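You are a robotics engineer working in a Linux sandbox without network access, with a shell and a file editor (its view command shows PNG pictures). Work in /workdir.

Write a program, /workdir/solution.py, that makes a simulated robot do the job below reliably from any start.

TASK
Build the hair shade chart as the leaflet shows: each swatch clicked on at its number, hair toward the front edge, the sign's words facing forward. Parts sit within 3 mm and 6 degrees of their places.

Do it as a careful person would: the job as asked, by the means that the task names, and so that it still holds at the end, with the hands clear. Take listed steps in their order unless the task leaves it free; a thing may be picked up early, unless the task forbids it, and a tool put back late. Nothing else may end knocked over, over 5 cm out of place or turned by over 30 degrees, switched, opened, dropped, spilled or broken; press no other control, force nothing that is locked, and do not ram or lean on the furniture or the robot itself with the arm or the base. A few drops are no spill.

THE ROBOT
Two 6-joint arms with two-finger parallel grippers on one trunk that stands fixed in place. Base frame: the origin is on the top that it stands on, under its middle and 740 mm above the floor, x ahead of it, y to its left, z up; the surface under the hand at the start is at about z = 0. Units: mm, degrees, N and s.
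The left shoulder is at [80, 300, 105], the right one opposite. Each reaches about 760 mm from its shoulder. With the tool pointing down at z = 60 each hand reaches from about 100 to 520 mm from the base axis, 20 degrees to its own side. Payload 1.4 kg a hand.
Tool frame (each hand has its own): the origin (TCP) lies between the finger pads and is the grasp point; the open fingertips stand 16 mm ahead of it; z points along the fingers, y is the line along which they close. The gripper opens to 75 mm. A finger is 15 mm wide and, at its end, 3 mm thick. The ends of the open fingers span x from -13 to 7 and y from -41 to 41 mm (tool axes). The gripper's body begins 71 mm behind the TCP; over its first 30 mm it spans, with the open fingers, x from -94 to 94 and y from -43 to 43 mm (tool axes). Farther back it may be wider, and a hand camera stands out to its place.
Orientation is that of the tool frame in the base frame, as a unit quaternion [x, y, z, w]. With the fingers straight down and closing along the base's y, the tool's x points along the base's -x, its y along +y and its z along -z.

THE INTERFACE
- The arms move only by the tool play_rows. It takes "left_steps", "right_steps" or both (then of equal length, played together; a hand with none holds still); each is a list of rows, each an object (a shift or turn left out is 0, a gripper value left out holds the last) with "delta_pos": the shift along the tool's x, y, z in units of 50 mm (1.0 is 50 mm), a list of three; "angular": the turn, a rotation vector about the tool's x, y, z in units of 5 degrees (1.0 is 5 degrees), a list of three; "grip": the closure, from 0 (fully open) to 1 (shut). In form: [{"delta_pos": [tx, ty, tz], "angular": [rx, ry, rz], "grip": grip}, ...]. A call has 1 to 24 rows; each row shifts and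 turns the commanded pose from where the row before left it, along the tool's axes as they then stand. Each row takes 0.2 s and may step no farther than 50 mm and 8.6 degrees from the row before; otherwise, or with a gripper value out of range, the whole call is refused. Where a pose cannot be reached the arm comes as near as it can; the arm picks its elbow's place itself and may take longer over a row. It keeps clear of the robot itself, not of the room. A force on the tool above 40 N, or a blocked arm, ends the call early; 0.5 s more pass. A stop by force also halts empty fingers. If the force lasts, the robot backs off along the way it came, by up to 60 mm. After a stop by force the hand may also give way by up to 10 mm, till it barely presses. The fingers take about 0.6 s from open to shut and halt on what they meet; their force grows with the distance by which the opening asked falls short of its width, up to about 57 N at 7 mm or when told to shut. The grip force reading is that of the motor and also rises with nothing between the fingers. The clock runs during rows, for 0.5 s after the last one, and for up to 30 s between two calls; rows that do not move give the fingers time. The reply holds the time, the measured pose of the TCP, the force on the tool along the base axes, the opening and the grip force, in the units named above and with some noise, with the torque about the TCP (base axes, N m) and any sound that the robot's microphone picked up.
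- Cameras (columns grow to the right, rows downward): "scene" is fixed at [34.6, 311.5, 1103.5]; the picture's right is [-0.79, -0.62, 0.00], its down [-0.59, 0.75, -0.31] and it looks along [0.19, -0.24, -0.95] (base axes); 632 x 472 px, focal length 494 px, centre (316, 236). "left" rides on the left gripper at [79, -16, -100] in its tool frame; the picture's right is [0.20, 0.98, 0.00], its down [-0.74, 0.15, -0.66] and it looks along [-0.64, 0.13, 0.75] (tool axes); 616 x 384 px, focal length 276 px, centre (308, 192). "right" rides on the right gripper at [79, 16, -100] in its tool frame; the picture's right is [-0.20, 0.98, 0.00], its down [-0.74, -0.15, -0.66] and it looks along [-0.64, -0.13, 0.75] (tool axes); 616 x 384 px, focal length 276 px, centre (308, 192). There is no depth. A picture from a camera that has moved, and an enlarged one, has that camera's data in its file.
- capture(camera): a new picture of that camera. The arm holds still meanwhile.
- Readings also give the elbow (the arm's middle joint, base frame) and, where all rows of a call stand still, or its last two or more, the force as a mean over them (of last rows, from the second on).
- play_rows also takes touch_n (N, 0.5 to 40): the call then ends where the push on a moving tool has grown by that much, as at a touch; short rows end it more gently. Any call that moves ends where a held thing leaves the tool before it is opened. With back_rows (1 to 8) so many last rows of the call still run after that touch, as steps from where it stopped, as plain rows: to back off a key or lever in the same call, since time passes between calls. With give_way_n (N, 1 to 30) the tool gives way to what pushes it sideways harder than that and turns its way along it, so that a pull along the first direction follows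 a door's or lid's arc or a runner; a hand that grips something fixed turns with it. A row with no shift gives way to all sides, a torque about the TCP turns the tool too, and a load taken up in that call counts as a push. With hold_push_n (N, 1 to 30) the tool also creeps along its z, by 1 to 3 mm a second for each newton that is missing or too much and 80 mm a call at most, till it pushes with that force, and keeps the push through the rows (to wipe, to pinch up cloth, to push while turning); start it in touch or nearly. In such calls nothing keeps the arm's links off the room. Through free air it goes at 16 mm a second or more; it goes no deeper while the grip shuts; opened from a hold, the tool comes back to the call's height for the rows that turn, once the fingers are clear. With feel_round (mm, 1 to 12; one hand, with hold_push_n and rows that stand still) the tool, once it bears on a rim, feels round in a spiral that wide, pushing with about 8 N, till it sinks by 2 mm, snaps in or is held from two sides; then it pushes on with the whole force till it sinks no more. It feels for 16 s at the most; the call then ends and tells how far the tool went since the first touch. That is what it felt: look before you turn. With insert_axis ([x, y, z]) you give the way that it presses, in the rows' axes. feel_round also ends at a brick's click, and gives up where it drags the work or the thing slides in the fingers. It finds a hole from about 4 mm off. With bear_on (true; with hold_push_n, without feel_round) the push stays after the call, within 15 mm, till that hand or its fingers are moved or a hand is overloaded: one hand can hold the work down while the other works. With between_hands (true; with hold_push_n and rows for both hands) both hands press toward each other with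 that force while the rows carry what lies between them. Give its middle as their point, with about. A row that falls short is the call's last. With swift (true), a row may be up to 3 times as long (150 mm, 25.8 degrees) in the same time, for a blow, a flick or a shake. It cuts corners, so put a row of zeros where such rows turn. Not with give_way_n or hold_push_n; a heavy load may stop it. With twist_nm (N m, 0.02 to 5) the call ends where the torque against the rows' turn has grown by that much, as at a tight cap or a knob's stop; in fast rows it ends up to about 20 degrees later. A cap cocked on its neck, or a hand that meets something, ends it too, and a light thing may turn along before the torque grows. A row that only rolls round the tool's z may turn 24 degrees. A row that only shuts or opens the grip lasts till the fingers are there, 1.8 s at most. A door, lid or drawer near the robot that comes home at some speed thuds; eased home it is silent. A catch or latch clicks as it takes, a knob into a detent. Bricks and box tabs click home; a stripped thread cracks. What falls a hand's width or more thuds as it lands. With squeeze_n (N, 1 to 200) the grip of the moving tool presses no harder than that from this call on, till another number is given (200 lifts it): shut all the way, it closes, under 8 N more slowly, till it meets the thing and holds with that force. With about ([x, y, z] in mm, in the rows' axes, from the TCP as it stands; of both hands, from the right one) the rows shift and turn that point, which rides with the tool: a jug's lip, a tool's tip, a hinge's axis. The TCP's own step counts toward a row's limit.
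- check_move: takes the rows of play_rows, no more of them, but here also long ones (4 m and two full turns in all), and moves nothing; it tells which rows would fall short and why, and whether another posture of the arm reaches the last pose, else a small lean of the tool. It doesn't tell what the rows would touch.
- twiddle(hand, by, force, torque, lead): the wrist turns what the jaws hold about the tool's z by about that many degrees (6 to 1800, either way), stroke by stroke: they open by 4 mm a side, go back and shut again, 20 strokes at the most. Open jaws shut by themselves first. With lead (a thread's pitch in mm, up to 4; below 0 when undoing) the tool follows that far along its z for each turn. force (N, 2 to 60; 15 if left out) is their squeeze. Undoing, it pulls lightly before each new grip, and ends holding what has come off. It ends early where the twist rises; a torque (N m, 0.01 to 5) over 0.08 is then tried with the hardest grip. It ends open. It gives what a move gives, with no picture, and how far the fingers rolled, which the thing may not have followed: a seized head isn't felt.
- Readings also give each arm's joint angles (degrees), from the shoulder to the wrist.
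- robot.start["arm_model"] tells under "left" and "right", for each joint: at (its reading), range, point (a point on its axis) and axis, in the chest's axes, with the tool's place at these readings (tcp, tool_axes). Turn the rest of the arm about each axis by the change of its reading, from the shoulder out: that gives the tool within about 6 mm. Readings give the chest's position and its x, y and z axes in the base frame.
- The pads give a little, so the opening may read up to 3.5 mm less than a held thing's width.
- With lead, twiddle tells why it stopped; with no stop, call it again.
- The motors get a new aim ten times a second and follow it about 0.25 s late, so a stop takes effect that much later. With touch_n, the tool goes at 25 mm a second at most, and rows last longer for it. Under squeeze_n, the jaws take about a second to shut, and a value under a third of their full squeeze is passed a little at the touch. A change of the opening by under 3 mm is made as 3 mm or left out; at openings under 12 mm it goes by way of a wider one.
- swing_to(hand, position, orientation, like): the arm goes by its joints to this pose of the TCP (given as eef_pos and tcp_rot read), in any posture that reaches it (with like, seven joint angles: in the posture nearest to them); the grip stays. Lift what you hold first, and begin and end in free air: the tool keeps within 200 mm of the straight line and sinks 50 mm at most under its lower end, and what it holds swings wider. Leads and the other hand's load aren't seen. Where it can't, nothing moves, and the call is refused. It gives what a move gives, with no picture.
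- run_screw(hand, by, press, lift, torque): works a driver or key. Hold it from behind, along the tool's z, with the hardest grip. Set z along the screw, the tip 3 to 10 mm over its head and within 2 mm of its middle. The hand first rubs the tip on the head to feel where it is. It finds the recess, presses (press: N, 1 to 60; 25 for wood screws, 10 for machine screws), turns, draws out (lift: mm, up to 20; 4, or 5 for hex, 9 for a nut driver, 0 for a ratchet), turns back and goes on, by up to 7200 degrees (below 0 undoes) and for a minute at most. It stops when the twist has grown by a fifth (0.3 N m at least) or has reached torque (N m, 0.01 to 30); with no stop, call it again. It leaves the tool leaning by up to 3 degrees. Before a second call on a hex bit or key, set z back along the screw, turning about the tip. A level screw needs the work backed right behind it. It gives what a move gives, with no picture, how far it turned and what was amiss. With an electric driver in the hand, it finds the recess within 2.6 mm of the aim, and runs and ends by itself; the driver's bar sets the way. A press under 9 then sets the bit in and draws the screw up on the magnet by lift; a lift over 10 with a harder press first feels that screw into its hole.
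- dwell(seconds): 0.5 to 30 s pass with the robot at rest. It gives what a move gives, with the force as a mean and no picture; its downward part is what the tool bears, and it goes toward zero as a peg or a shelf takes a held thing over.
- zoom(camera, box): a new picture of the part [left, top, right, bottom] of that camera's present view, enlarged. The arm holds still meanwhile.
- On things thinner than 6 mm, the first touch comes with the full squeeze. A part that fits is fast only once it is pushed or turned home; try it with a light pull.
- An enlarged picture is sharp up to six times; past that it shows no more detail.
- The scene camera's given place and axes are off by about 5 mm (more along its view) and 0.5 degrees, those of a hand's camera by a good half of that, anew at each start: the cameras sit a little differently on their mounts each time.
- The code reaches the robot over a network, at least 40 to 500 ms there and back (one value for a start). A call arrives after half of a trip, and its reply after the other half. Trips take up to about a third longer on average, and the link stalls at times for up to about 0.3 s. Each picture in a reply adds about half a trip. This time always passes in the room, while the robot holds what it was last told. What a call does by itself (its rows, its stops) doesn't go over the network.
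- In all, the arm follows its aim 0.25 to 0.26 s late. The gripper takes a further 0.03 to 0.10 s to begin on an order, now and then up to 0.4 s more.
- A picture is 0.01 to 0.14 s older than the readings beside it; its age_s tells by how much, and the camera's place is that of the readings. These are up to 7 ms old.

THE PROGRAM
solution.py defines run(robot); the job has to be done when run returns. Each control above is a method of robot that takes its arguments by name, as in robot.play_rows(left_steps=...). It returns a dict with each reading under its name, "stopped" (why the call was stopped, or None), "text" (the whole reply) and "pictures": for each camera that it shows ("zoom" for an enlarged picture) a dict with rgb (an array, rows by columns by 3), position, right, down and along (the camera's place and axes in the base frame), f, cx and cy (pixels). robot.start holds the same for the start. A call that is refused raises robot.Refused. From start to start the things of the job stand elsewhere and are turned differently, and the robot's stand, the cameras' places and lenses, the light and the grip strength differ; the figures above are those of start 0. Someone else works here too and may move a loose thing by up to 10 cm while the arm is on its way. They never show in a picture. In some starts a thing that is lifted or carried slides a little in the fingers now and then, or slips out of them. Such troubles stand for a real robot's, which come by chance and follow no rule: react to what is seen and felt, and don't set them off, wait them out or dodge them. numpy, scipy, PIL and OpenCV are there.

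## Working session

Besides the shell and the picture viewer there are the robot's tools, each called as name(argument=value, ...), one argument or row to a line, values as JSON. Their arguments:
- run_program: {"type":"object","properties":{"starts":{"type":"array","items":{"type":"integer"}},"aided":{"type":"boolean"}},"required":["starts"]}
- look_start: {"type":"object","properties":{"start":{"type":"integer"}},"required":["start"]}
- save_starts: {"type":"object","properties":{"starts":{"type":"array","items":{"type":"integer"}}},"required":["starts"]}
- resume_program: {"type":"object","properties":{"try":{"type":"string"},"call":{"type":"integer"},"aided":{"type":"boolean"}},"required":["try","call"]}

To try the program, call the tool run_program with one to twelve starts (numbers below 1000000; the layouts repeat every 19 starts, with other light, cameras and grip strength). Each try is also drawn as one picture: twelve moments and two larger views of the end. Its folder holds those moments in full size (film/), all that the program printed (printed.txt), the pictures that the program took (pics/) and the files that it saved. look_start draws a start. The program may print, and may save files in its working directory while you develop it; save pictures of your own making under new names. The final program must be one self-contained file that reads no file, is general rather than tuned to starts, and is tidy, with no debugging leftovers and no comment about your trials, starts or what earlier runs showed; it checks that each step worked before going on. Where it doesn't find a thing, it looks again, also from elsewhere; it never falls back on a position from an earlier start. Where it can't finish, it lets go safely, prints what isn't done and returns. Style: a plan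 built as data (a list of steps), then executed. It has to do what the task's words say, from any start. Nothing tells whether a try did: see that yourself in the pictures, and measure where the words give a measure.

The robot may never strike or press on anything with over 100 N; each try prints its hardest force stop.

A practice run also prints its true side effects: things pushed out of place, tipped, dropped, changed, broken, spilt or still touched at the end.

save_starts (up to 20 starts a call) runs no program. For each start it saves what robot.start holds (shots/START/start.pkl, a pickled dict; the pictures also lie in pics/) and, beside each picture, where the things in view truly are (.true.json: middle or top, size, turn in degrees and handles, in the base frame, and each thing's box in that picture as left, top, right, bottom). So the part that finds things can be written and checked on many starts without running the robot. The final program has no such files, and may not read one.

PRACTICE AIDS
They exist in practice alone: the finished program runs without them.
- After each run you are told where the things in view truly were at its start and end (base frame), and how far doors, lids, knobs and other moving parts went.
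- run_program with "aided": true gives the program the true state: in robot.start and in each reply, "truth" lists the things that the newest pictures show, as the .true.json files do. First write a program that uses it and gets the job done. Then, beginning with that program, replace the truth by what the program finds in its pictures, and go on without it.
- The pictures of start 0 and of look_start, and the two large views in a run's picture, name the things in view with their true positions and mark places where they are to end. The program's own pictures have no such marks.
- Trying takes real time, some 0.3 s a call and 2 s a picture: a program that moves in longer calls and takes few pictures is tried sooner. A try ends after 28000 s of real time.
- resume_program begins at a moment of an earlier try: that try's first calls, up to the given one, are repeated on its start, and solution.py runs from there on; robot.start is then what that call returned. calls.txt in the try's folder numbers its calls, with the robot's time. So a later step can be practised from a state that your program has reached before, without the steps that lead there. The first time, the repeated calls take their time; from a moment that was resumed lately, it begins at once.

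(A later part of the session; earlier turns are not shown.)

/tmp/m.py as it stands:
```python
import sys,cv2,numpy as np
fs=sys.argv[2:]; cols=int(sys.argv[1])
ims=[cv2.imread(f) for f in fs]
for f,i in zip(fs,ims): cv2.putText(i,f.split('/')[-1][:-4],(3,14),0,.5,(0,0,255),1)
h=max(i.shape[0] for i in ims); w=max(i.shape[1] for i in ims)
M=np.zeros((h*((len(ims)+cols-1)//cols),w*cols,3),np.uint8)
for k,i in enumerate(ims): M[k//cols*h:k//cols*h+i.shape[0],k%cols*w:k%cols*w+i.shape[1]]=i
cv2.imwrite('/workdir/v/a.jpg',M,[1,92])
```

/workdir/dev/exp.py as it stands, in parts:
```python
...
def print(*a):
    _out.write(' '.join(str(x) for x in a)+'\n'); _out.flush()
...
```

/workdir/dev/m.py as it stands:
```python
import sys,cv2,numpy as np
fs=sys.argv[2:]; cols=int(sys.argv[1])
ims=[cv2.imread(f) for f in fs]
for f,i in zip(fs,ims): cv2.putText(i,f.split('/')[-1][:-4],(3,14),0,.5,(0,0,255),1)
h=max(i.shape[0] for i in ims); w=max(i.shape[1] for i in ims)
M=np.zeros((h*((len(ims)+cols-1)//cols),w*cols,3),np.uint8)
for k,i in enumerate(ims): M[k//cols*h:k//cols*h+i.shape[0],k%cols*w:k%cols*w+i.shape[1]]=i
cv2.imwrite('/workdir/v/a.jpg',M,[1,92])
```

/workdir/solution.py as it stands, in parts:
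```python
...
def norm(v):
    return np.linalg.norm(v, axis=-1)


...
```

View /workdir/v/a.jpg

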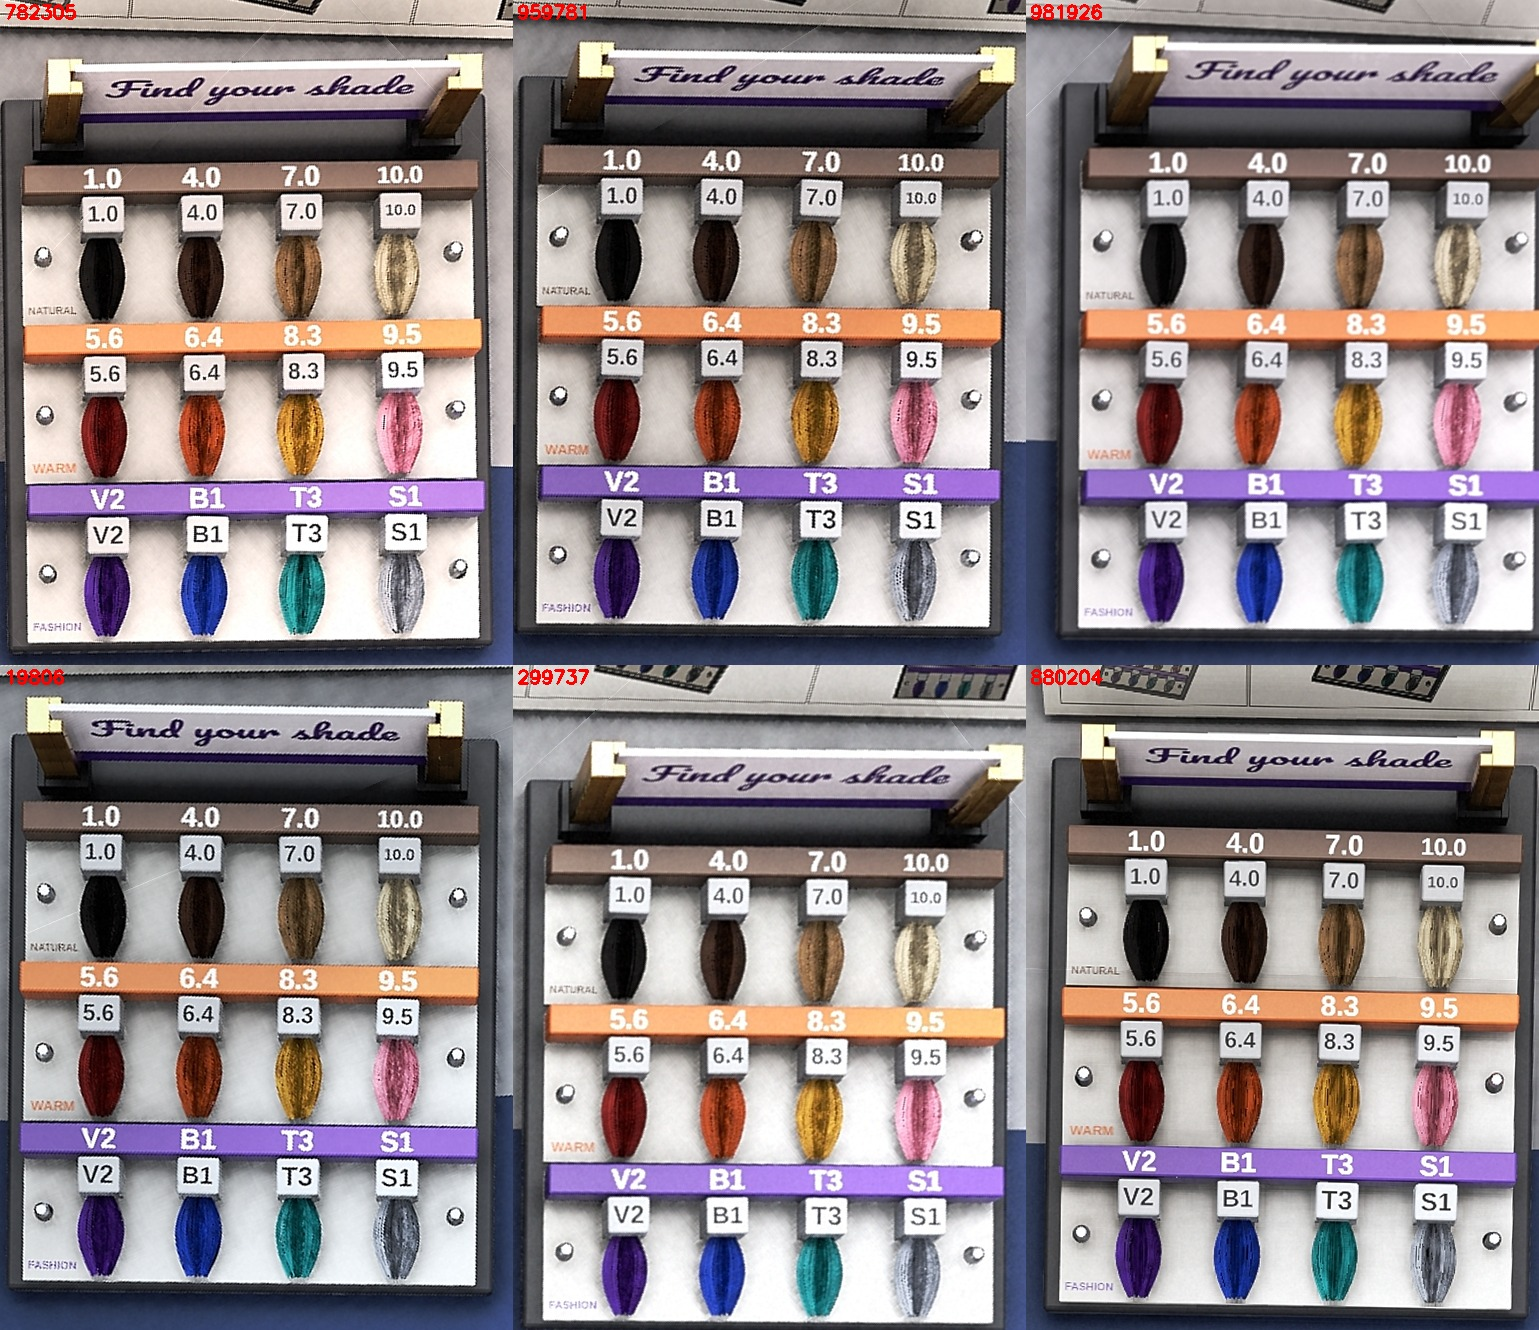

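run_program(
  starts=[808205,32552,438567,268300,942837,307025],
)

```text
start 808205: the program ran to its end; ended at 1069 s after 524 calls; force stops 0; side effects: none; picture: runs/048_start808205/film.png
truly, at the start (base frame, mm): chart base middle [330.0, 70.0, 15.0], turned -90.0 degrees; sign post middle [539.0, -335.0, 9.0], turned -57.0 degrees; sign post middle [330.0, -373.0, 41.0], turned 97.0 degrees; chart sign middle [470.0, -240.0, 37.0], turned -90.0 degrees; fashion shade strip middle [332.0, 336.0, 16.0], turned 95.0 degrees; natural shade strip middle [227.0, 380.0, 16.0], turned -90.0 degrees; warm shade strip middle [443.0, 380.0, 16.0], turned -90.0 degrees; hair swatch middle [299.0, -291.0, 14.0], turned -90.0 degrees; hair swatch middle [385.0, -238.0, 14.0], turned -90.0 degrees; hair swatch middle [213.0, -185.0, 14.0], turned -90.0 degrees; hair swatch middle [299.0, -132.0, 14.0], turned -90.0 degrees; hair swatch middle [385.0, -132.0, 14.0], turned -90.0 degrees; hair swatch middle [213.0, -291.0, 14.0], turned -90.0 degrees; hair swatch middle [299.0, -185.0, 14.0], turned -90.0 degrees; hair swatch middle [299.0, -238.0, 14.0], turned -90.0 degrees; hair swatch middle [213.0, -238.0, 14.0], turned -90.0 degrees
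truly, at the end (base frame, mm): chart base middle [330.0, 70.0, 15.0], turned -90.0 degrees; sign post middle [458.0, -30.0, 51.0], turned 90.0 degrees; sign post middle [458.0, 170.0, 51.0], turned -89.0 degrees; chart sign middle [459.0, 69.0, 63.0], turned -90.0 degrees; fashion shade strip middle [226.0, 70.0, 26.0], turned -90.0 degrees; natural shade strip middle [394.0, 70.0, 26.0], turned -90.0 degrees; warm shade strip middle [310.0, 70.0, 26.0], turned -90.0 degrees; hair swatch middle [386.0, 147.0, 29.0], turned -88.0 degrees; hair swatch middle [386.0, 96.0, 29.0], turned -90.0 degrees; hair swatch middle [387.0, 44.0, 29.0], turned -90.0 degrees; hair swatch middle [387.0, -8.0, 29.0], turned -90.0 degrees; hair swatch middle [302.0, 147.0, 29.0], turned -89.0 degrees; hair swatch middle [302.0, 96.0, 29.0], turned -90.0 degrees; hair swatch middle [302.0, 43.0, 29.0], turned -89.0 degrees; hair swatch middle [302.0, -8.0, 29.0], turned -90.0 degrees; hair swatch middle [219.0, 147.0, 29.0], turned -89.0 degrees
The shade chart is built.

start 32552: the program ran to its end; ended at 1099 s after 484 calls; force stops 0; side effects: none; picture: runs/048_start32552/film.png
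truly, at the start (base frame, mm): chart base middle [341.0, 60.0, 15.0], turned -91.0 degrees; sign post middle [439.0, -156.0, 41.0], turned 57.0 degrees; sign post middle [437.0, -364.0, 41.0], turned 176.0 degrees; chart sign middle [470.0, -240.0, 37.0], turned -90.0 degrees; fashion shade strip middle [339.0, 383.0, 16.0], turned -91.0 degrees; natural shade strip middle [231.0, 386.0, 16.0], turned -91.0 degrees; warm shade strip middle [447.0, 461.0, 16.0], turned 95.0 degrees; hair swatch middle [299.0, -291.0, 14.0], turned -90.0 degrees; hair swatch middle [385.0, -238.0, 14.0], turned -90.0 degrees; hair swatch middle [213.0, -185.0, 14.0], turned -90.0 degrees; hair swatch middle [299.0, -132.0, 14.0], turned -90.0 degrees; hair swatch middle [385.0, -132.0, 14.0], turned -90.0 degrees; hair swatch middle [213.0, -291.0, 14.0], turned -90.0 degrees; hair swatch middle [299.0, -185.0, 14.0], turned -90.0 degrees; hair swatch middle [299.0, -238.0, 14.0], turned -90.0 degrees; hair swatch middle [213.0, -238.0, 14.0], turned -90.0 degrees
truly, at the end (base frame, mm): chart base middle [341.0, 60.0, 15.0], turned -91.0 degrees; sign post middle [468.0, -42.0, 51.0], turned 89.0 degrees; sign post middle [470.0, 158.0, 51.0], turned -91.0 degrees; chart sign middle [469.0, 57.0, 63.0], turned -91.0 degrees; fashion shade strip middle [237.0, 61.0, 26.0], turned -90.0 degrees; natural shade strip middle [406.0, 59.0, 26.0], turned -91.0 degrees; warm shade strip middle [322.0, 61.0, 26.0], turned -91.0 degrees; hair swatch middle [399.0, 137.0, 29.0], turned -90.0 degrees; hair swatch middle [399.0, 86.0, 29.0], turned -93.0 degrees; hair swatch middle [398.0, 34.0, 29.0], turned -91.0 degrees; hair swatch middle [397.0, -19.0, 29.0], turned -90.0 degrees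; hair swatch middle [316.0, 139.0, 29.0], turned -91.0 degrees; hair swatch middle [315.0, 87.0, 29.0], turned -91.0 degrees; hair swatch middle [314.0, 35.0, 29.0], turned -91.0 degrees; hair swatch middle [314.0, -17.0, 29.0], turned -91.0 degrees; hair swatch middle [231.0, 139.0, 29.0], turned -91.0 degrees
The shade chart is built.

start 438567: the program ran to its end; ended at 1093 s after 482 calls; force stops 0; side effects: none; picture: runs/048_start438567/film.png
truly, at the start (base frame, mm): chart base middle [295.0, 102.0, 15.0], turned -91.0 degrees; sign post middle [392.0, -221.0, 41.0], turned 139.0 degrees; chart sign middle [420.0, -190.0, 37.0], turned -90.0 degrees; fashion shade strip middle [285.0, 430.0, 16.0], turned -90.0 degrees; natural shade strip middle [177.0, 430.0, 16.0], turned -90.0 degrees; warm shade strip middle [393.0, 430.0, 16.0], turned -90.0 degrees; hair swatch middle [240.0, -263.0, 14.0], turned -44.0 degrees; hair swatch middle [335.0, -188.0, 14.0], turned -90.0 degrees; hair swatch middle [163.0, -135.0, 14.0], turned -90.0 degrees; hair swatch middle [249.0, -82.0, 14.0], turned -90.0 degrees; hair swatch middle [343.0, -83.0, 14.0], turned -127.0 degrees; hair swatch middle [166.0, -242.0, 14.0], turned 67.0 degrees; hair swatch middle [249.0, -135.0, 14.0], turned -90.0 degrees; hair swatch middle [249.0, -188.0, 14.0], turned -90.0 degrees; hair swatch middle [163.0, -188.0, 14.0], turned -90.0 degrees; hair swatch middle [335.0, -241.0, 14.0], turned -90.0 degrees
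truly, at the end (base frame, mm): chart base middle [295.0, 102.0, 15.0], turned -91.0 degrees; sign post middle [421.0, -1.0, 51.0], turned 88.0 degrees; sign post middle [426.0, 198.0, 51.0], turned -91.0 degrees; chart sign middle [424.0, 99.0, 63.0], turned -91.0 degrees; fashion shade strip middle [192.0, 103.0, 26.0], turned -91.0 degrees; natural shade strip middle [360.0, 101.0, 26.0], turned -91.0 degrees; warm shade strip middle [275.0, 103.0, 26.0], turned -91.0 degrees; hair swatch middle [354.0, 179.0, 29.0], turned -91.0 degrees; hair swatch middle [353.0, 127.0, 29.0], turned -92.0 degrees; hair swatch middle [352.0, 74.0, 29.0], turned -90.0 degrees; hair swatch middle [350.0, 23.0, 29.0], turned -92.0 degrees; hair swatch middle [270.0, 181.0, 29.0], turned -91.0 degrees; hair swatch middle [268.0, 129.0, 29.0], turned -92.0 degrees; hair swatch middle [267.0, 77.0, 29.0], turned -92.0 degrees; hair swatch middle [266.0, 25.0, 29.0], turned -91.0 degrees; hair swatch middle [186.0, 182.0, 29.0], turned -91.0 degrees
The shade chart is built.

start 268300: the program ran to its end; ended at 1199 s after 499 calls; force stops 0; side effects: none; picture: runs/048_start268300/film.png
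truly, at the start (base frame, mm): chart base middle [339.0, 110.0, 15.0], turned -87.0 degrees; sign post middle [536.0, -249.0, 9.0], turned -89.0 degrees; sign post middle [435.0, -304.0, 41.0], turned 99.0 degrees; chart sign middle [466.0, -200.0, 37.0], turned -93.0 degrees; fashion shade strip middle [335.0, 430.0, 16.0], turned -90.0 degrees; natural shade strip middle [227.0, 430.0, 16.0], turned -90.0 degrees; warm shade strip middle [485.0, 483.0, 17.0], turned -101.0 degrees; hair swatch middle [292.0, -241.0, 14.0], turned -93.0 degrees; hair swatch middle [381.0, -193.0, 14.0], turned -93.0 degrees; hair swatch middle [212.0, -130.0, 14.0], turned -93.0 degrees; hair swatch middle [301.0, -82.0, 14.0], turned -93.0 degrees; hair swatch middle [387.0, -87.0, 14.0], turned -93.0 degrees; hair swatch middle [206.0, -235.0, 14.0], turned -93.0 degrees; hair swatch middle [298.0, -135.0, 14.0], turned -93.0 degrees; hair swatch middle [295.0, -188.0, 14.0], turned -93.0 degrees; hair swatch middle [209.0, -183.0, 14.0], turned -93.0 degrees
truly, at the end (base frame, mm): chart base middle [339.0, 110.0, 15.0], turned -87.0 degrees; sign post middle [473.0, 18.0, 51.0], turned 93.0 degrees; sign post middle [461.0, 218.0, 51.0], turned -86.0 degrees; chart sign middle [467.0, 117.0, 63.0], turned -86.0 degrees; fashion shade strip middle [236.0, 103.0, 26.0], turned -87.0 degrees; natural shade strip middle [403.0, 113.0, 26.0], turned -87.0 degrees; warm shade strip middle [319.0, 109.0, 26.0], turned -87.0 degrees; hair swatch middle [391.0, 191.0, 29.0], turned -86.0 degrees; hair swatch middle [394.0, 139.0, 29.0], turned -87.0 degrees; hair swatch middle [397.0, 87.0, 29.0], turned -88.0 degrees; hair swatch middle [400.0, 36.0, 29.0], turned -89.0 degrees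; hair swatch middle [307.0, 187.0, 29.0], turned -86.0 degrees; hair swatch middle [311.0, 135.0, 29.0], turned -86.0 degrees; hair swatch middle [314.0, 83.0, 29.0], turned -87.0 degrees; hair swatch middle [317.0, 31.0, 29.0], turned -86.0 degrees; hair swatch middle [224.0, 181.0, 29.0], turned -87.0 degrees
The shade chart is built.

start 942837: the program ran to its end; ended at 1079 s after 496 calls; force stops 0; side effects: none; picture: runs/048_start942837/film.png
truly, at the start (base frame, mm): chart base middle [346.0, 61.0, 15.0], turned -88.0 degrees; sign post middle [451.0, -373.0, 41.0], turned 137.0 degrees; sign post middle [295.0, -406.0, 35.0], turned -128.0 degrees; chart sign middle [470.0, -240.0, 37.0], turned -90.0 degrees; fashion shade strip middle [338.0, 381.0, 16.0], turned -89.0 degrees; natural shade strip middle [230.0, 380.0, 16.0], turned -89.0 degrees; warm shade strip middle [516.0, 453.0, 15.0], turned 54.0 degrees; hair swatch middle [299.0, -291.0, 14.0], turned -90.0 degrees; hair swatch middle [385.0, -238.0, 14.0], turned -90.0 degrees; hair swatch middle [414.0, -130.0, 14.0], turned 31.0 degrees; hair swatch middle [213.0, -291.0, 14.0], turned -90.0 degrees; hair swatch middle [299.0, -185.0, 14.0], turned -90.0 degrees; hair swatch middle [299.0, -238.0, 14.0], turned -90.0 degrees; hair swatch middle [213.0, -238.0, 14.0], turned -90.0 degrees; hair swatch middle [385.0, -291.0, 14.0], turned -90.0 degrees; hair swatch middle [213.0, -132.0, 14.0], turned -90.0 degrees
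truly, at the end (base frame, mm): chart base middle [346.0, 61.0, 15.0], turned -88.0 degrees; sign post middle [471.0, 165.0, 51.0], turned -88.0 degrees; sign post middle [477.0, -35.0, 51.0], turned 92.0 degrees; chart sign middle [474.0, 66.0, 63.0], turned -88.0 degrees; fashion shade strip middle [242.0, 57.0, 26.0], turned -88.0 degrees; natural shade strip middle [410.0, 62.0, 26.0], turned -88.0 degrees; warm shade strip middle [326.0, 60.0, 26.0], turned -88.0 degrees; hair swatch middle [400.0, 140.0, 29.0], turned -88.0 degrees; hair swatch middle [402.0, 88.0, 29.0], turned -88.0 degrees; hair swatch middle [404.0, 36.0, 29.0], turned -88.0 degrees; hair swatch middle [405.0, -16.0, 29.0], turned -88.0 degrees; hair swatch middle [316.0, 137.0, 29.0], turned -88.0 degrees; hair swatch middle [318.0, 85.0, 29.0], turned -88.0 degrees; hair swatch middle [320.0, 34.0, 29.0], turned -88.0 degrees; hair swatch middle [321.0, -18.0, 29.0], turned -89.0 degrees; hair swatch middle [233.0, 135.0, 29.0], turned -89.0 degrees
The shade chart is built.

start 307025: the program ran to its end; ended at 1738 s after 704 calls; force stops 0; side effects: none; picture: runs/048_start307025/film.png
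truly, at the start (base frame, mm): chart base middle [345.0, 85.0, 15.0], turned -94.0 degrees; sign post middle [439.0, -223.0, 41.0], turned 103.0 degrees; sign post middle [331.0, -359.0, 41.0], turned 45.0 degrees; chart sign middle [470.0, -240.0, 37.0], turned -90.0 degrees; fashion shade strip middle [335.0, 380.0, 16.0], turned -90.0 degrees; natural shade strip middle [227.0, 380.0, 16.0], turned -90.0 degrees; warm shade strip middle [443.0, 380.0, 16.0], turned -90.0 degrees; hair swatch middle [299.0, -291.0, 14.0], turned -90.0 degrees; hair swatch middle [385.0, -238.0, 14.0], turned -90.0 degrees; hair swatch middle [213.0, -185.0, 14.0], turned -90.0 degrees; hair swatch middle [299.0, -132.0, 14.0], turned -90.0 degrees; hair swatch middle [385.0, -132.0, 14.0], turned -90.0 degrees; hair swatch middle [213.0, -291.0, 14.0], turned -90.0 degrees; hair swatch middle [303.0, -196.0, 14.0], turned 96.0 degrees; hair swatch middle [299.0, -238.0, 14.0], turned -90.0 degrees; hair swatch middle [213.0, -238.0, 14.0], turned -90.0 degrees
truly, at the end (base frame, mm): chart base middle [345.0, 85.0, 15.0], turned -94.0 degrees; sign post middle [466.0, -24.0, 51.0], turned 86.0 degrees; sign post middle [480.0, 176.0, 51.0], turned -94.0 degrees; chart sign middle [473.0, 75.0, 63.0], turned -94.0 degrees; fashion shade strip middle [242.0, 93.0, 26.0], turned -94.0 degrees; natural shade strip middle [409.0, 80.0, 26.0], turned -94.0 degrees; warm shade strip middle [326.0, 86.0, 26.0], turned -94.0 degrees; hair swatch middle [408.0, 159.0, 29.0], turned -94.0 degrees; hair swatch middle [404.0, 107.0, 29.0], turned -94.0 degrees; hair swatch middle [400.0, 55.0, 29.0], turned -94.0 degrees; hair swatch middle [396.0, 3.0, 29.0], turned -94.0 degrees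; hair swatch middle [324.0, 164.0, 29.0], turned -93.0 degrees; hair swatch middle [321.0, 113.0, 29.0], turned -94.0 degrees; hair swatch middle [314.0, 9.0, 29.0], turned -94.0 degrees; hair swatch middle [236.0, 119.0, 29.0], turned -94.0 degrees; hair swatch middle [233.0, 67.0, 29.0], turned -93.0 degrees
Setback: it is not where it seemed to be
Setback: it is not where it seemed to be
Setback: it is not where it seemed to be
The shade chart is built.
```

```bash
cd /workdir; cmp solution.py keep/final_046.py && echo "final file unchanged"; python dev/endv.py 048 808205:330,70,-90 32552:341,60,-91 438567:295,102,-91 268300:339,110,-87 942837:346,61,-88 307025:345,85,-94 >/dev/null; ls runs/048_start307025/pics | wc -l
```

```text
final file unchanged
498
```

View /workdir/v/a.jpg

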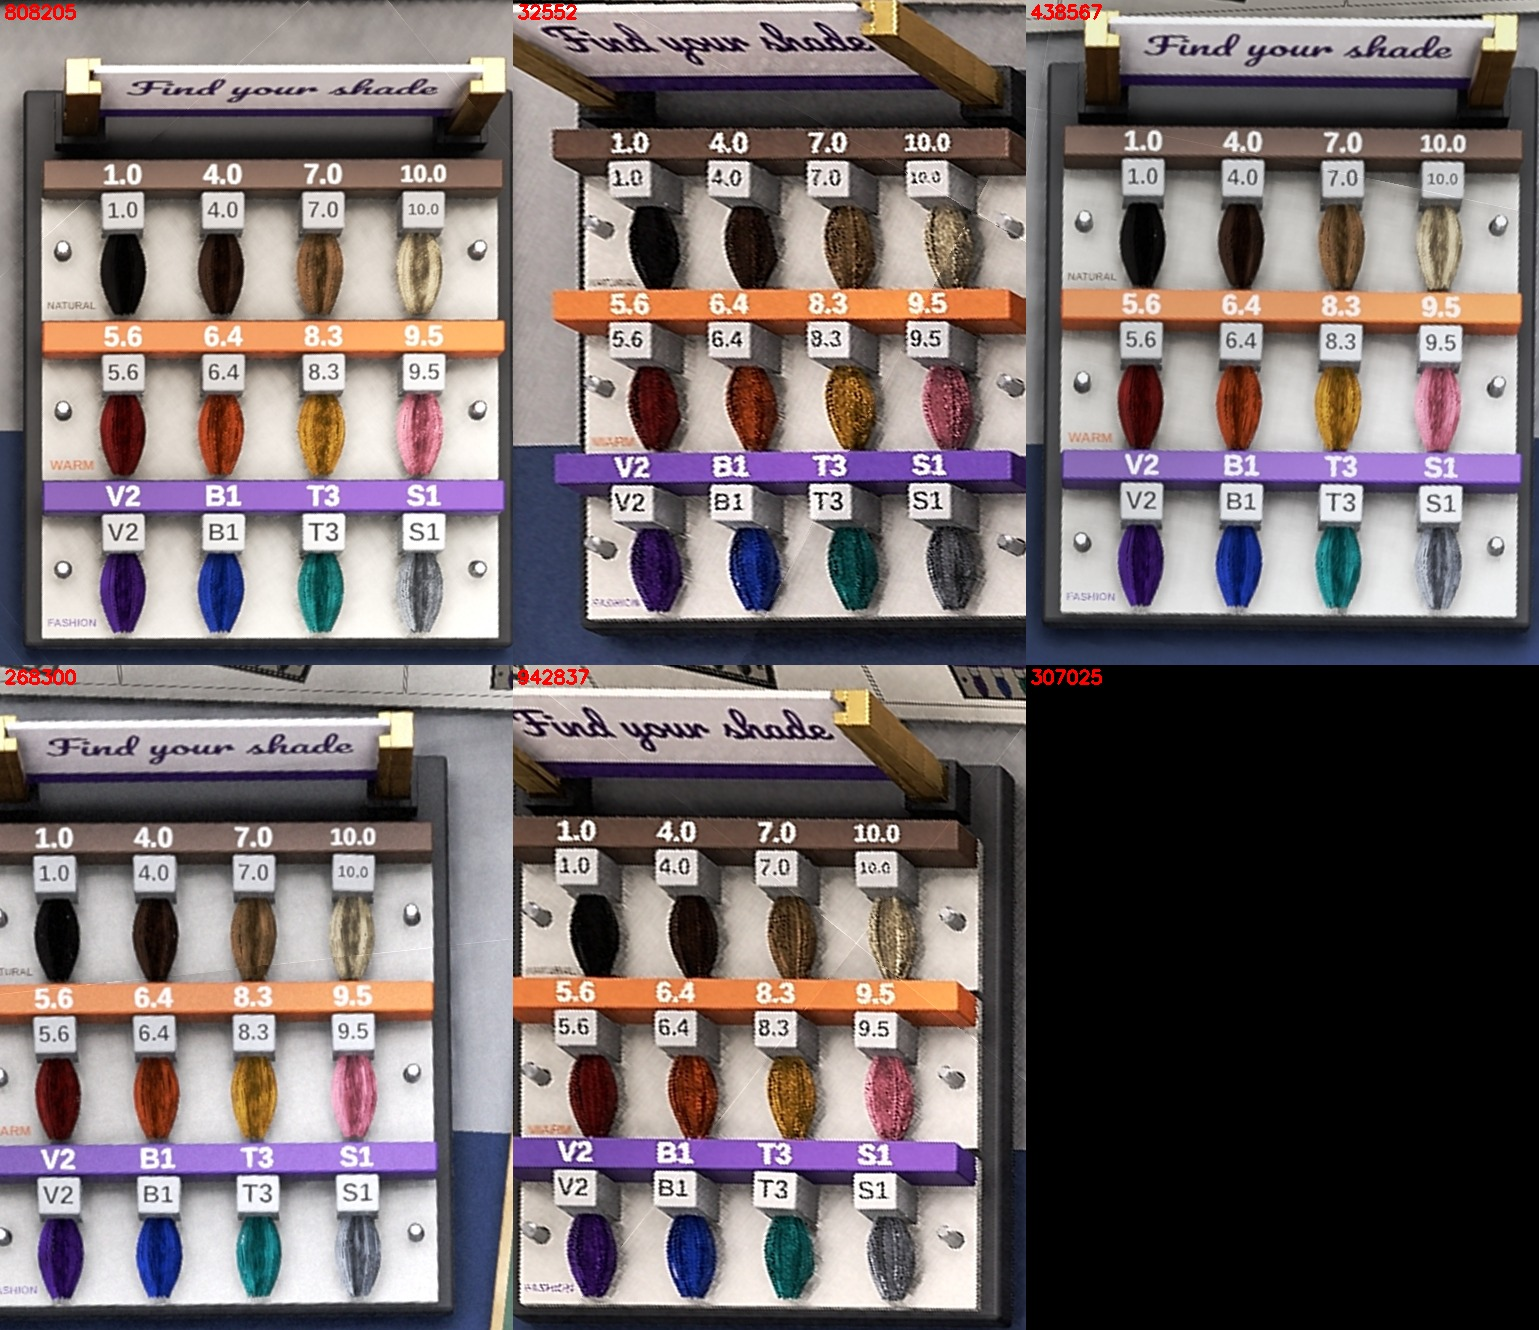

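View /workdir/runs/048_start307025/film.png

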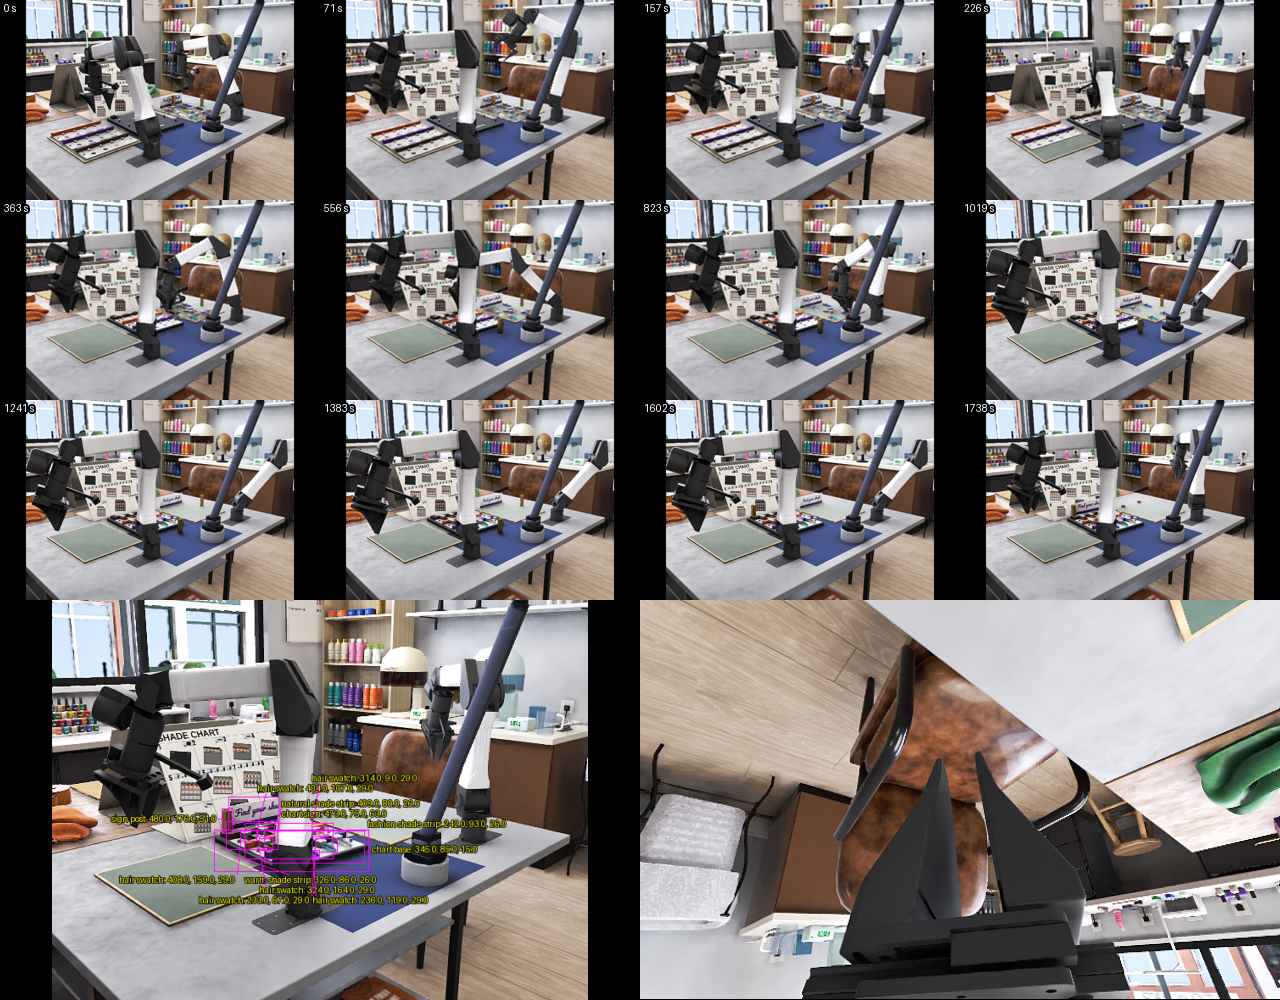

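```bash
cd /workdir/runs/048_start307025 && python - <<'E'
import glob,json,itertools
fs=sorted(glob.glob('pics/*.json'),key=lambda f:int(f.split('/')[-1].split('_')[0]))
rows=[]
for f in fs:
    j=json.load(open(f)); rows.append((f[5:-5],tuple(round(v) for v in j['position'])))
for p,g in itertools.groupby(rows,key=lambda r:r[1]):
    g=list(g); print(g[0][0],len(g),p,end=' | ')
E
echo; awk '{print $4}' calls.txt | uniq -c | awk '{printf "%s%s ",$1,substr($2,1,1)}'
```

```text
000_left 1 (318, 280, 216) | 000_scene 1 (-641, 945, 466) | 000_right 1 (323, -281, 222) | 009_scene 6 (-641, 945, 466) | 021_right 1 (334, -118, 222) | 024_right 1 (171, -83, 203) | 027_right 6 (227, -61, 415) | 036_right 6 (259, -178, 397) | 044_right 5 (413, -268, 421) | 053_left 1 (334, 121, 221) | 056_left 1 (171, 83, 202) | 059_left 6 (227, 60, 417) | 067_left 1 (262, 176, 399) | 068_left 5 (262, 175, 399) | 075_left 6 (414, 270, 420) | 084_right 1 (334, -119, 222) | 087_right 1 (171, -83, 202) | 089_right 6 (228, -62, 416) | 098_left 1 (241, 470, 142) | 104_left 1 (434, 177, 152) | 106_left 1 (436, 172, 145) | 111_left 1 (436, 175, 146) | 119_left 1 (435, 173, 162) | 121_left 1 (459, 472, 149) | 128_left 1 (351, 180, 155) | 130_left 1 (351, 182, 146) | 135_left 1 (354, 180, 163) | 137_left 1 (354, 482, 134) | 144_left 1 (265, 202, 144) | 146_left 1 (267, 200, 132) | 152_left 1 (270, 200, 147) | 159_scene 6 (-641, 945, 466) | 170_right 1 (212, -280, 133) | 176_right 1 (238, -65, 120) | 183_left 1 (237, -85, 135) | 189_left 1 (316, 150, 138) | 191_left 1 (321, 148, 125) | 196_left 1 (324, 149, 128) | 200_left 1 (323, 148, 128) | 203_left 1 (322, 148, 129) | 208_left 1 (320, 150, 143) | 214_right 1 (432, -108, 164) | 221_right 1 (258, 14, 143) | 227_right 1 (301, -226, 132) | 233_right 1 (142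, -64, 114) | 240_left 1 (142, -86, 132) | 245_left 1 (316, 99, 137) | 247_left 1 (321, 98, 127) | 252_left 1 (319, 99, 145) | 257_right 1 (116, -171, 115) | 263_right 1 (302, 72, 123) | 265_right 1 (305, 73, 110) | 269_right 1 (309, 72, 116) | 275_right 1 (305, 72, 132) | 280_right 1 (214, -121, 131) | 285_right 1 (306, 20, 141) | 287_right 1 (311, 19, 124) | 294_right 1 (316, 20, 149) | 301_scene 6 (-641, 945, 466) | 312_left 1 (321, 151, 146) | 314_left 1 (319, 98, 147) | 316_left 1 (315, 48, 148) | 318_left 1 (312, -2, 149) | 324_scene 6 (-641, 945, 466) | 335_right 1 (311, -122, 146) | 340_right 1 (284, -65, 130) | 347_left 1 (254, -35, 120) | 353_left 1 (223, 159, 123) | 355_left 1 (229, 158, 112) | 359_left 1 (230, 156, 114) | 364_left 1 (231, 156, 134) | 369_right 1 (156, -278, 158) | 375_right 1 (206, -367, 144) | 380_right 1 (196, -402, 114) | 385_right 1 (223, 128, 126) | 387_right 1 (226, 128, 114) | 391_right 1 (229, 126, 134) | 396_right 1 (240, -189, 178) | 402_right 1 (382, 38, 173) | 404_right 1 (386, 39, 162) | 409_right 1 (387, 39, 182) | 415_right 1 (211, -223, 132) | 420_right 1 (223, 24, 139) | 422_right 1 (226, 26, 126) | 427_right 1 (229, 24, 150) | 434_scene 6 (-641, 945, 466) | 444_left 1 (238, 154, 149) | 446_left 1 (237, 107, 148) | 448_left 1 (233, 54, 147) | 450_left 1 (231, 3, 148) | 457_scene 6 (-641, 945, 466) | 467_right 1 (157, -222, 160) | 472_right 1 (285, -79, 145) | 480_left 1 (251, -39, 122) | 486_left 1 (140, 162, 121) | 488_left 1 (146, 163, 112) | 494_left 1 (146, 164, 130) | 497_right 1 (299, -277, 136) | 502_right 1 (148, 130, 143) | 504_right 1 (153, 133, 131) | 511_right 1 (155, 132, 147) | 516_left 1 (144, -141, 148) | 521_left 1 (159, 60, 150) | 523_left 1 (165, 59, 141) | 527_left 1 (162, 60, 159) | 532_right 1 (308, -174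, 143) | 539_right 1 (156, 28, 154) | 541_right 1 (158, 31, 140) | 545_right 1 (160, 32, 163) | 552_scene 6 (-641, 945, 466) | 562_left 1 (155, 160, 146) | 564_left 1 (153, 113, 145) | 569_right 1 (336, 39, 169) | 575_scene 6 (-641, 945, 466) | 585_right 1 (299, -400, 216) | 591_scene 6 (-641, 945, 466) | 601_right 1 (355, -365, 125) | 607_scene 6 (-641, 945, 466) | 617_right 1 (346, -349, 153) | 623_scene 6 (-641, 945, 466) | 633_right 1 (308, -304, 108) | 635_right 1 (246, -420, 176) | 640_right 1 (135, -117, 165) | 647_left 1 (125, -134, 167) | 653_left 1 (462, 303, 145) | 655_left 1 (464, 307, 135) | 660_left 1 (475, 295, 174) | 662_left 1 (148, 189, 144) | 668_left 1 (336, -34, 135) | 670_left 1 (340, -34, 125) | 675_left 1 (349, -28, 158) | 680_scene 6 (-641, 945, 466) | 690_right 1 (355, -5, 174) | 696_scene 6 (-641, 945, 466) | 706_right 1 (459, -417, 119) | 711_right 1 (428, -104, 144) | 713_right 1 (449, -102, 138) | 723_right 1 (451, -98, 141) | 731_scene 6 (-641, 945, 466) | 741_left 1 (307, 103, 130) | 747_scene 6 (-641, 945, 466) | 
1s 2p 1s 2p 1c 5z 2p 1s 1p 1c 1p 1c 1p 2c 4z 1p 2c 4z 1p 2c 3z 1p 1s 1p 1c 1p 1c 1p 2c 4z 1p 2c 4z 1p 2c 4z 2p 1c 1p 1c 1p 2c 4z 2p 1c 4p 1c 1p 1c 3p 1c 5p 1c 1p 1c 5p 1c 1p 1c 3p 1c 1p 1c 5p 1c 1p 1c 4p 1c 5p 1c 5z 2p 1s 1p 1c 4p 1c 4p 1s 1p 1c 4p 1c 1p 1c 3p 1c 3p 1c 2p 1c 3p 1c 4p 1c 6p 1c 4p 1c 5p 1c 5p 1c 4p 1c 1p 1c 3p 1c 4p 1c 4p 1c 1p 1c 3p 1c 5p 1c 3p 1c 4p 1c 1p 1c 5p 1c 6p 1c 5z 2p 1s 1p 1c 1p 1c 1p 1c 1p 1c 2p 1s 2p 1c 5z 2p 1s 1p 1c 4p 1c 4p 1s 1p 1c 4p 1c 1p 1c 3p 1c 4p 1c 4p 1c 4p 1c 4p 1c 4p 1c 1p 1c 3p 1c 3p 1c 5p 1c 1p 1c 4p 1c 4p 1c 4p 1c 1p 1c 4p 1c 6p 1c 5z 2p 1s 1p 1c 1p 1c 1p 1c 1p 1c 2p 1s 2p 1c 5z 2p 1s 1p 1c 4p 1c 4p 1s 1p 1c 5p 1c 1p 1c 5p 1c 2p 1c 4p 1c 1p 1c 5p 1c 4p 1c 4p 1c 1p 1c 3p 1c 4p 1c 5p 1c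 1p 1c 3p 1c 6p 1c 5z 2p 1s 1p 1c 1p 1c 1p 1s 2p 1c 5p 1c 5z 2p 1s 1p 1c 1s 4p 1c 5z 2p 1s 1p 1c 1s 4p 1c 5z 2p 1s 1p 1c 1s 4p 1c 5z 2p 1s 1p 1c 1p 1c 4p 1c 4p 1s 1p 1c 4p 1c 1p 1c 4p 1c 1p 1c 5p 1c 1p 1c 4p 1c 4p 1c 5z 2p 1s 1p 1c 1s 4p 1c 5z 2p 1s 1p 1c 4p 1c 1p 1c 9p 1c 1s 5p 1c 5z 2p 1s 1p 1c 2p 1s 2p 1c 5z 2p 
```

```bash
cd /workdir/runs/048_start307025/pics && python /workdir/dev/m.py 3 569_right.png 585_right.png 601_right.png 617_right.png 633_right.png 690_right.png 545_right.png 564_left.png 741_left.png
```

```text
(no output)
```

View /workdir/v/a.jpg

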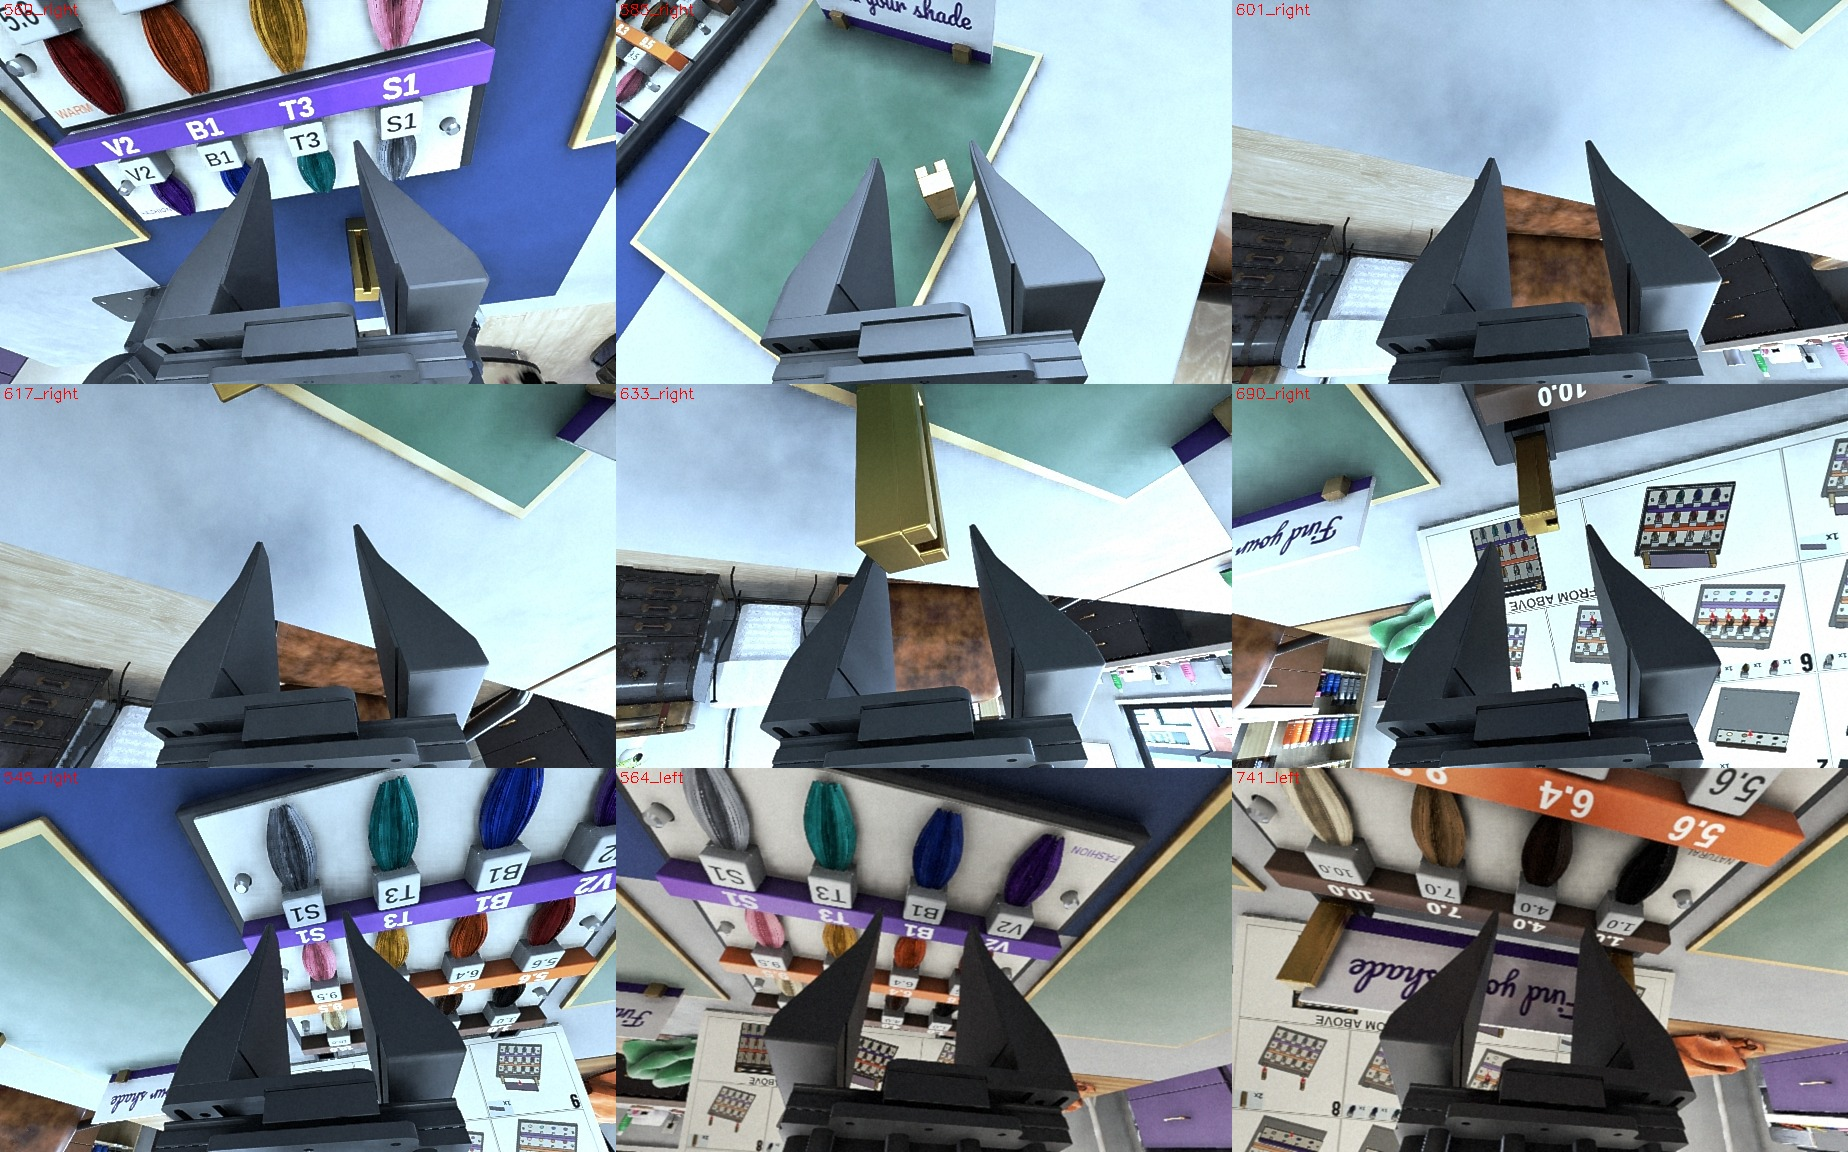

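```bash
cd /workdir && python - <<'E'
import numpy as np,glob,json,shutil
# base | posts | sign | strips | swatches: x y turn, from the reported true end positions
D={782305:"346 69 -89|472 172 -88,476 -28 91|474 72 -89|241 66 -89,410 70 -89,326 68 -89|401 148 -89,402 96 -88,403 44 -89,404 -8 -89,317 146 -89,318 94 -89,319 42 -89,321 -10 -88,232 144 -89",
959781:"338 38 -88|463 141 -89,468 -59 91|465 41 -89|234 35 -88,402 40 -88,318 37 -89|392 118 -88,394 66 -89,395 15 -91,396 -38 -89,308 116 -90,310 63 -88,311 11 -89,312 -41 -89,225 113 -89",
981926:"343 55 -89|473 -42 92,468 158 -88|470 57 -89|239 52 -88,406 57 -88,322 55 -88|397 135 -88,398 83 -89,400 31 -88,401 -21 -90,313 133 -90,314 82 -90,316 29 -89,317 -23 -89,229 130 -88",
19806:"347 56 -93|469 -52 86,481 149 -92|475 49 -94|243 62 -94,411 53 -93,327 58 -94|408 131 -93,405 79 -94,402 27 -93,399 -25 -94,325 136 -94,321 85 -95,318 32 -94,315 -19 -95,240 141 -93",
299737:"336 15 -90|465 114 -90,463 -86 89|464 14 -90|232 15 -90,400 15 -91,316 15 -90|394 93 -92,393 41 -90,393 -11 -90,392 -63 -91,310 93 -91,309 41 -89,309 -10 -91,308 -63 -90,225 93 -90",
880204:"355 52 -90|484 151 -90,483 -49 90|484 50 -90|251 53 -90,419 51 -91,334 52 -90|412 129 -90,412 77 -90,412 25 -91,411 -27 -91,327 130 -90,327 78 -90,327 27 -92,327 -25 -92,245 131 -90",
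808205:"330 70 -90|458 -30 90,458 170 -89|459 69 -90|226 70 -90,394 70 -90,310 70 -90|386 147 -88,386 96 -90,387 44 -90,387 -8 -90,302 147 -89,302 96 -90,302 43 -89,302 -8 -90,219 147 -89",
32552:"341 60 -91|468 -42 89,470 158 -91|469 57 -91|237 61 -90,406 59 -91,322 61 -91|399 137 -90,399 86 -93,398 34 -91,397 -19 -90,316 139 -91,315 87 -91,314 35 -91,314 -17 -91,231 139 -91",
438567:"295 102 -91|421 -1 88,426 198 -91|424 99 -91|192 103 -91,360 101 -91,275 103 -91|354 179 -91,353 127 -92,352 74 -90,350 23 -92,270 181 -91,268 129 -92,267 77 -92,266 25 -91,186 182 -91",
268300:"339 110 -87|473 18 93,461 218 -86|467 117 -86|236 103 -87,403 113 -87,319 109 -87|391 191 -86,394 139 -87,397 87 -88,400 36 -89,307 187 -86,311 135 -86,314 83 -87,317 31 -86,224 181 -87",
942837:"346 61 -88|471 165 -88,477 -35 92|474 66 -88|242 57 -88,410 62 -88,326 60 -88|400 140 -88,402 88 -88,404 36 -88,405 -16 -88,316 137 -88,318 85 -88,320 34 -88,321 -18 -89,233 135 -89",
307025:"345 85 -94|466 -24 86,480 176 -94|473 75 -94|242 93 -94,409 80 -94,326 86 -94|408 159 -94,404 107 -94,400 55 -94,396 3 -94,324 164 -93,321 113 -94,314 9 -94,236 119 -94,233 67 -93"}
S=[[(127.8,100,0),(127.8,-100,180)],[(127.8,0,0)],[(x,0,0) for x in(64,-20,-104)],[(x-7.3,y,0) for x in(64,-20,-104) for y in(78,26,-26,-78)]]
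for s,t in D.items():
    G=[np.array([p.split() for p in g.split(',')],float) for g in t.split('|')]; b=G[0][0]; a=np.radians(b[2]+90)
    R=np.array([[np.cos(a),-np.sin(a)],[np.sin(a),np.cos(a)]]); e=[]
    for g,seats in zip(G[1:],S):
        seats=np.array(seats)
        for p in g:
            d=np.linalg.norm((p[:2]-b[:2])@R-seats[:,:2],axis=1); k=d.argmin(); e.append((d[k],abs((p[2]-b[2]-seats[k,2]+180)%360-180)))
    print(s,np.max(e,0).round(1))
for f in sorted(glob.glob('runs/048_start307025/pics/7[45]*_zoom.json')):
    j=json.load(open(f)); Q=np.array([345,85,30])-j['position']; z=Q@j['along']; print(f[-13:],round(Q@j['right']/z*j['f']+j['cx']),round(Q@j['down']/z*j['f']+j['cy']))
E
python dev/m.py 3 $(ls runs/048_start307025/pics/7[45]*_zoom.png); cmp solution.py runs/048_start307025/solution.py && cmp solution.py runs/047_start19806/solution.py && echo "solution.py is the tested file"
```

```text
782305 [1.7 1. ]
959781 [1.9 3. ]
981926 [1.9 1. ]
19806 [1.6 2. ]
299737 [1.6 2. ]
880204 [2.3 2. ]
808205 [1.6 2. ]
32552 [1.7 2. ]
438567 [2.3 1. ]
268300 [1.8 2. ]
942837 [1.2 1. ]
307025 [1.7 1. ]
748_zoom.json 852 259
749_zoom.json 852 -128
750_zoom.json 229 259
751_zoom.json 229 -128
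752_zoom.json -394 259
solution.py is the tested file
```

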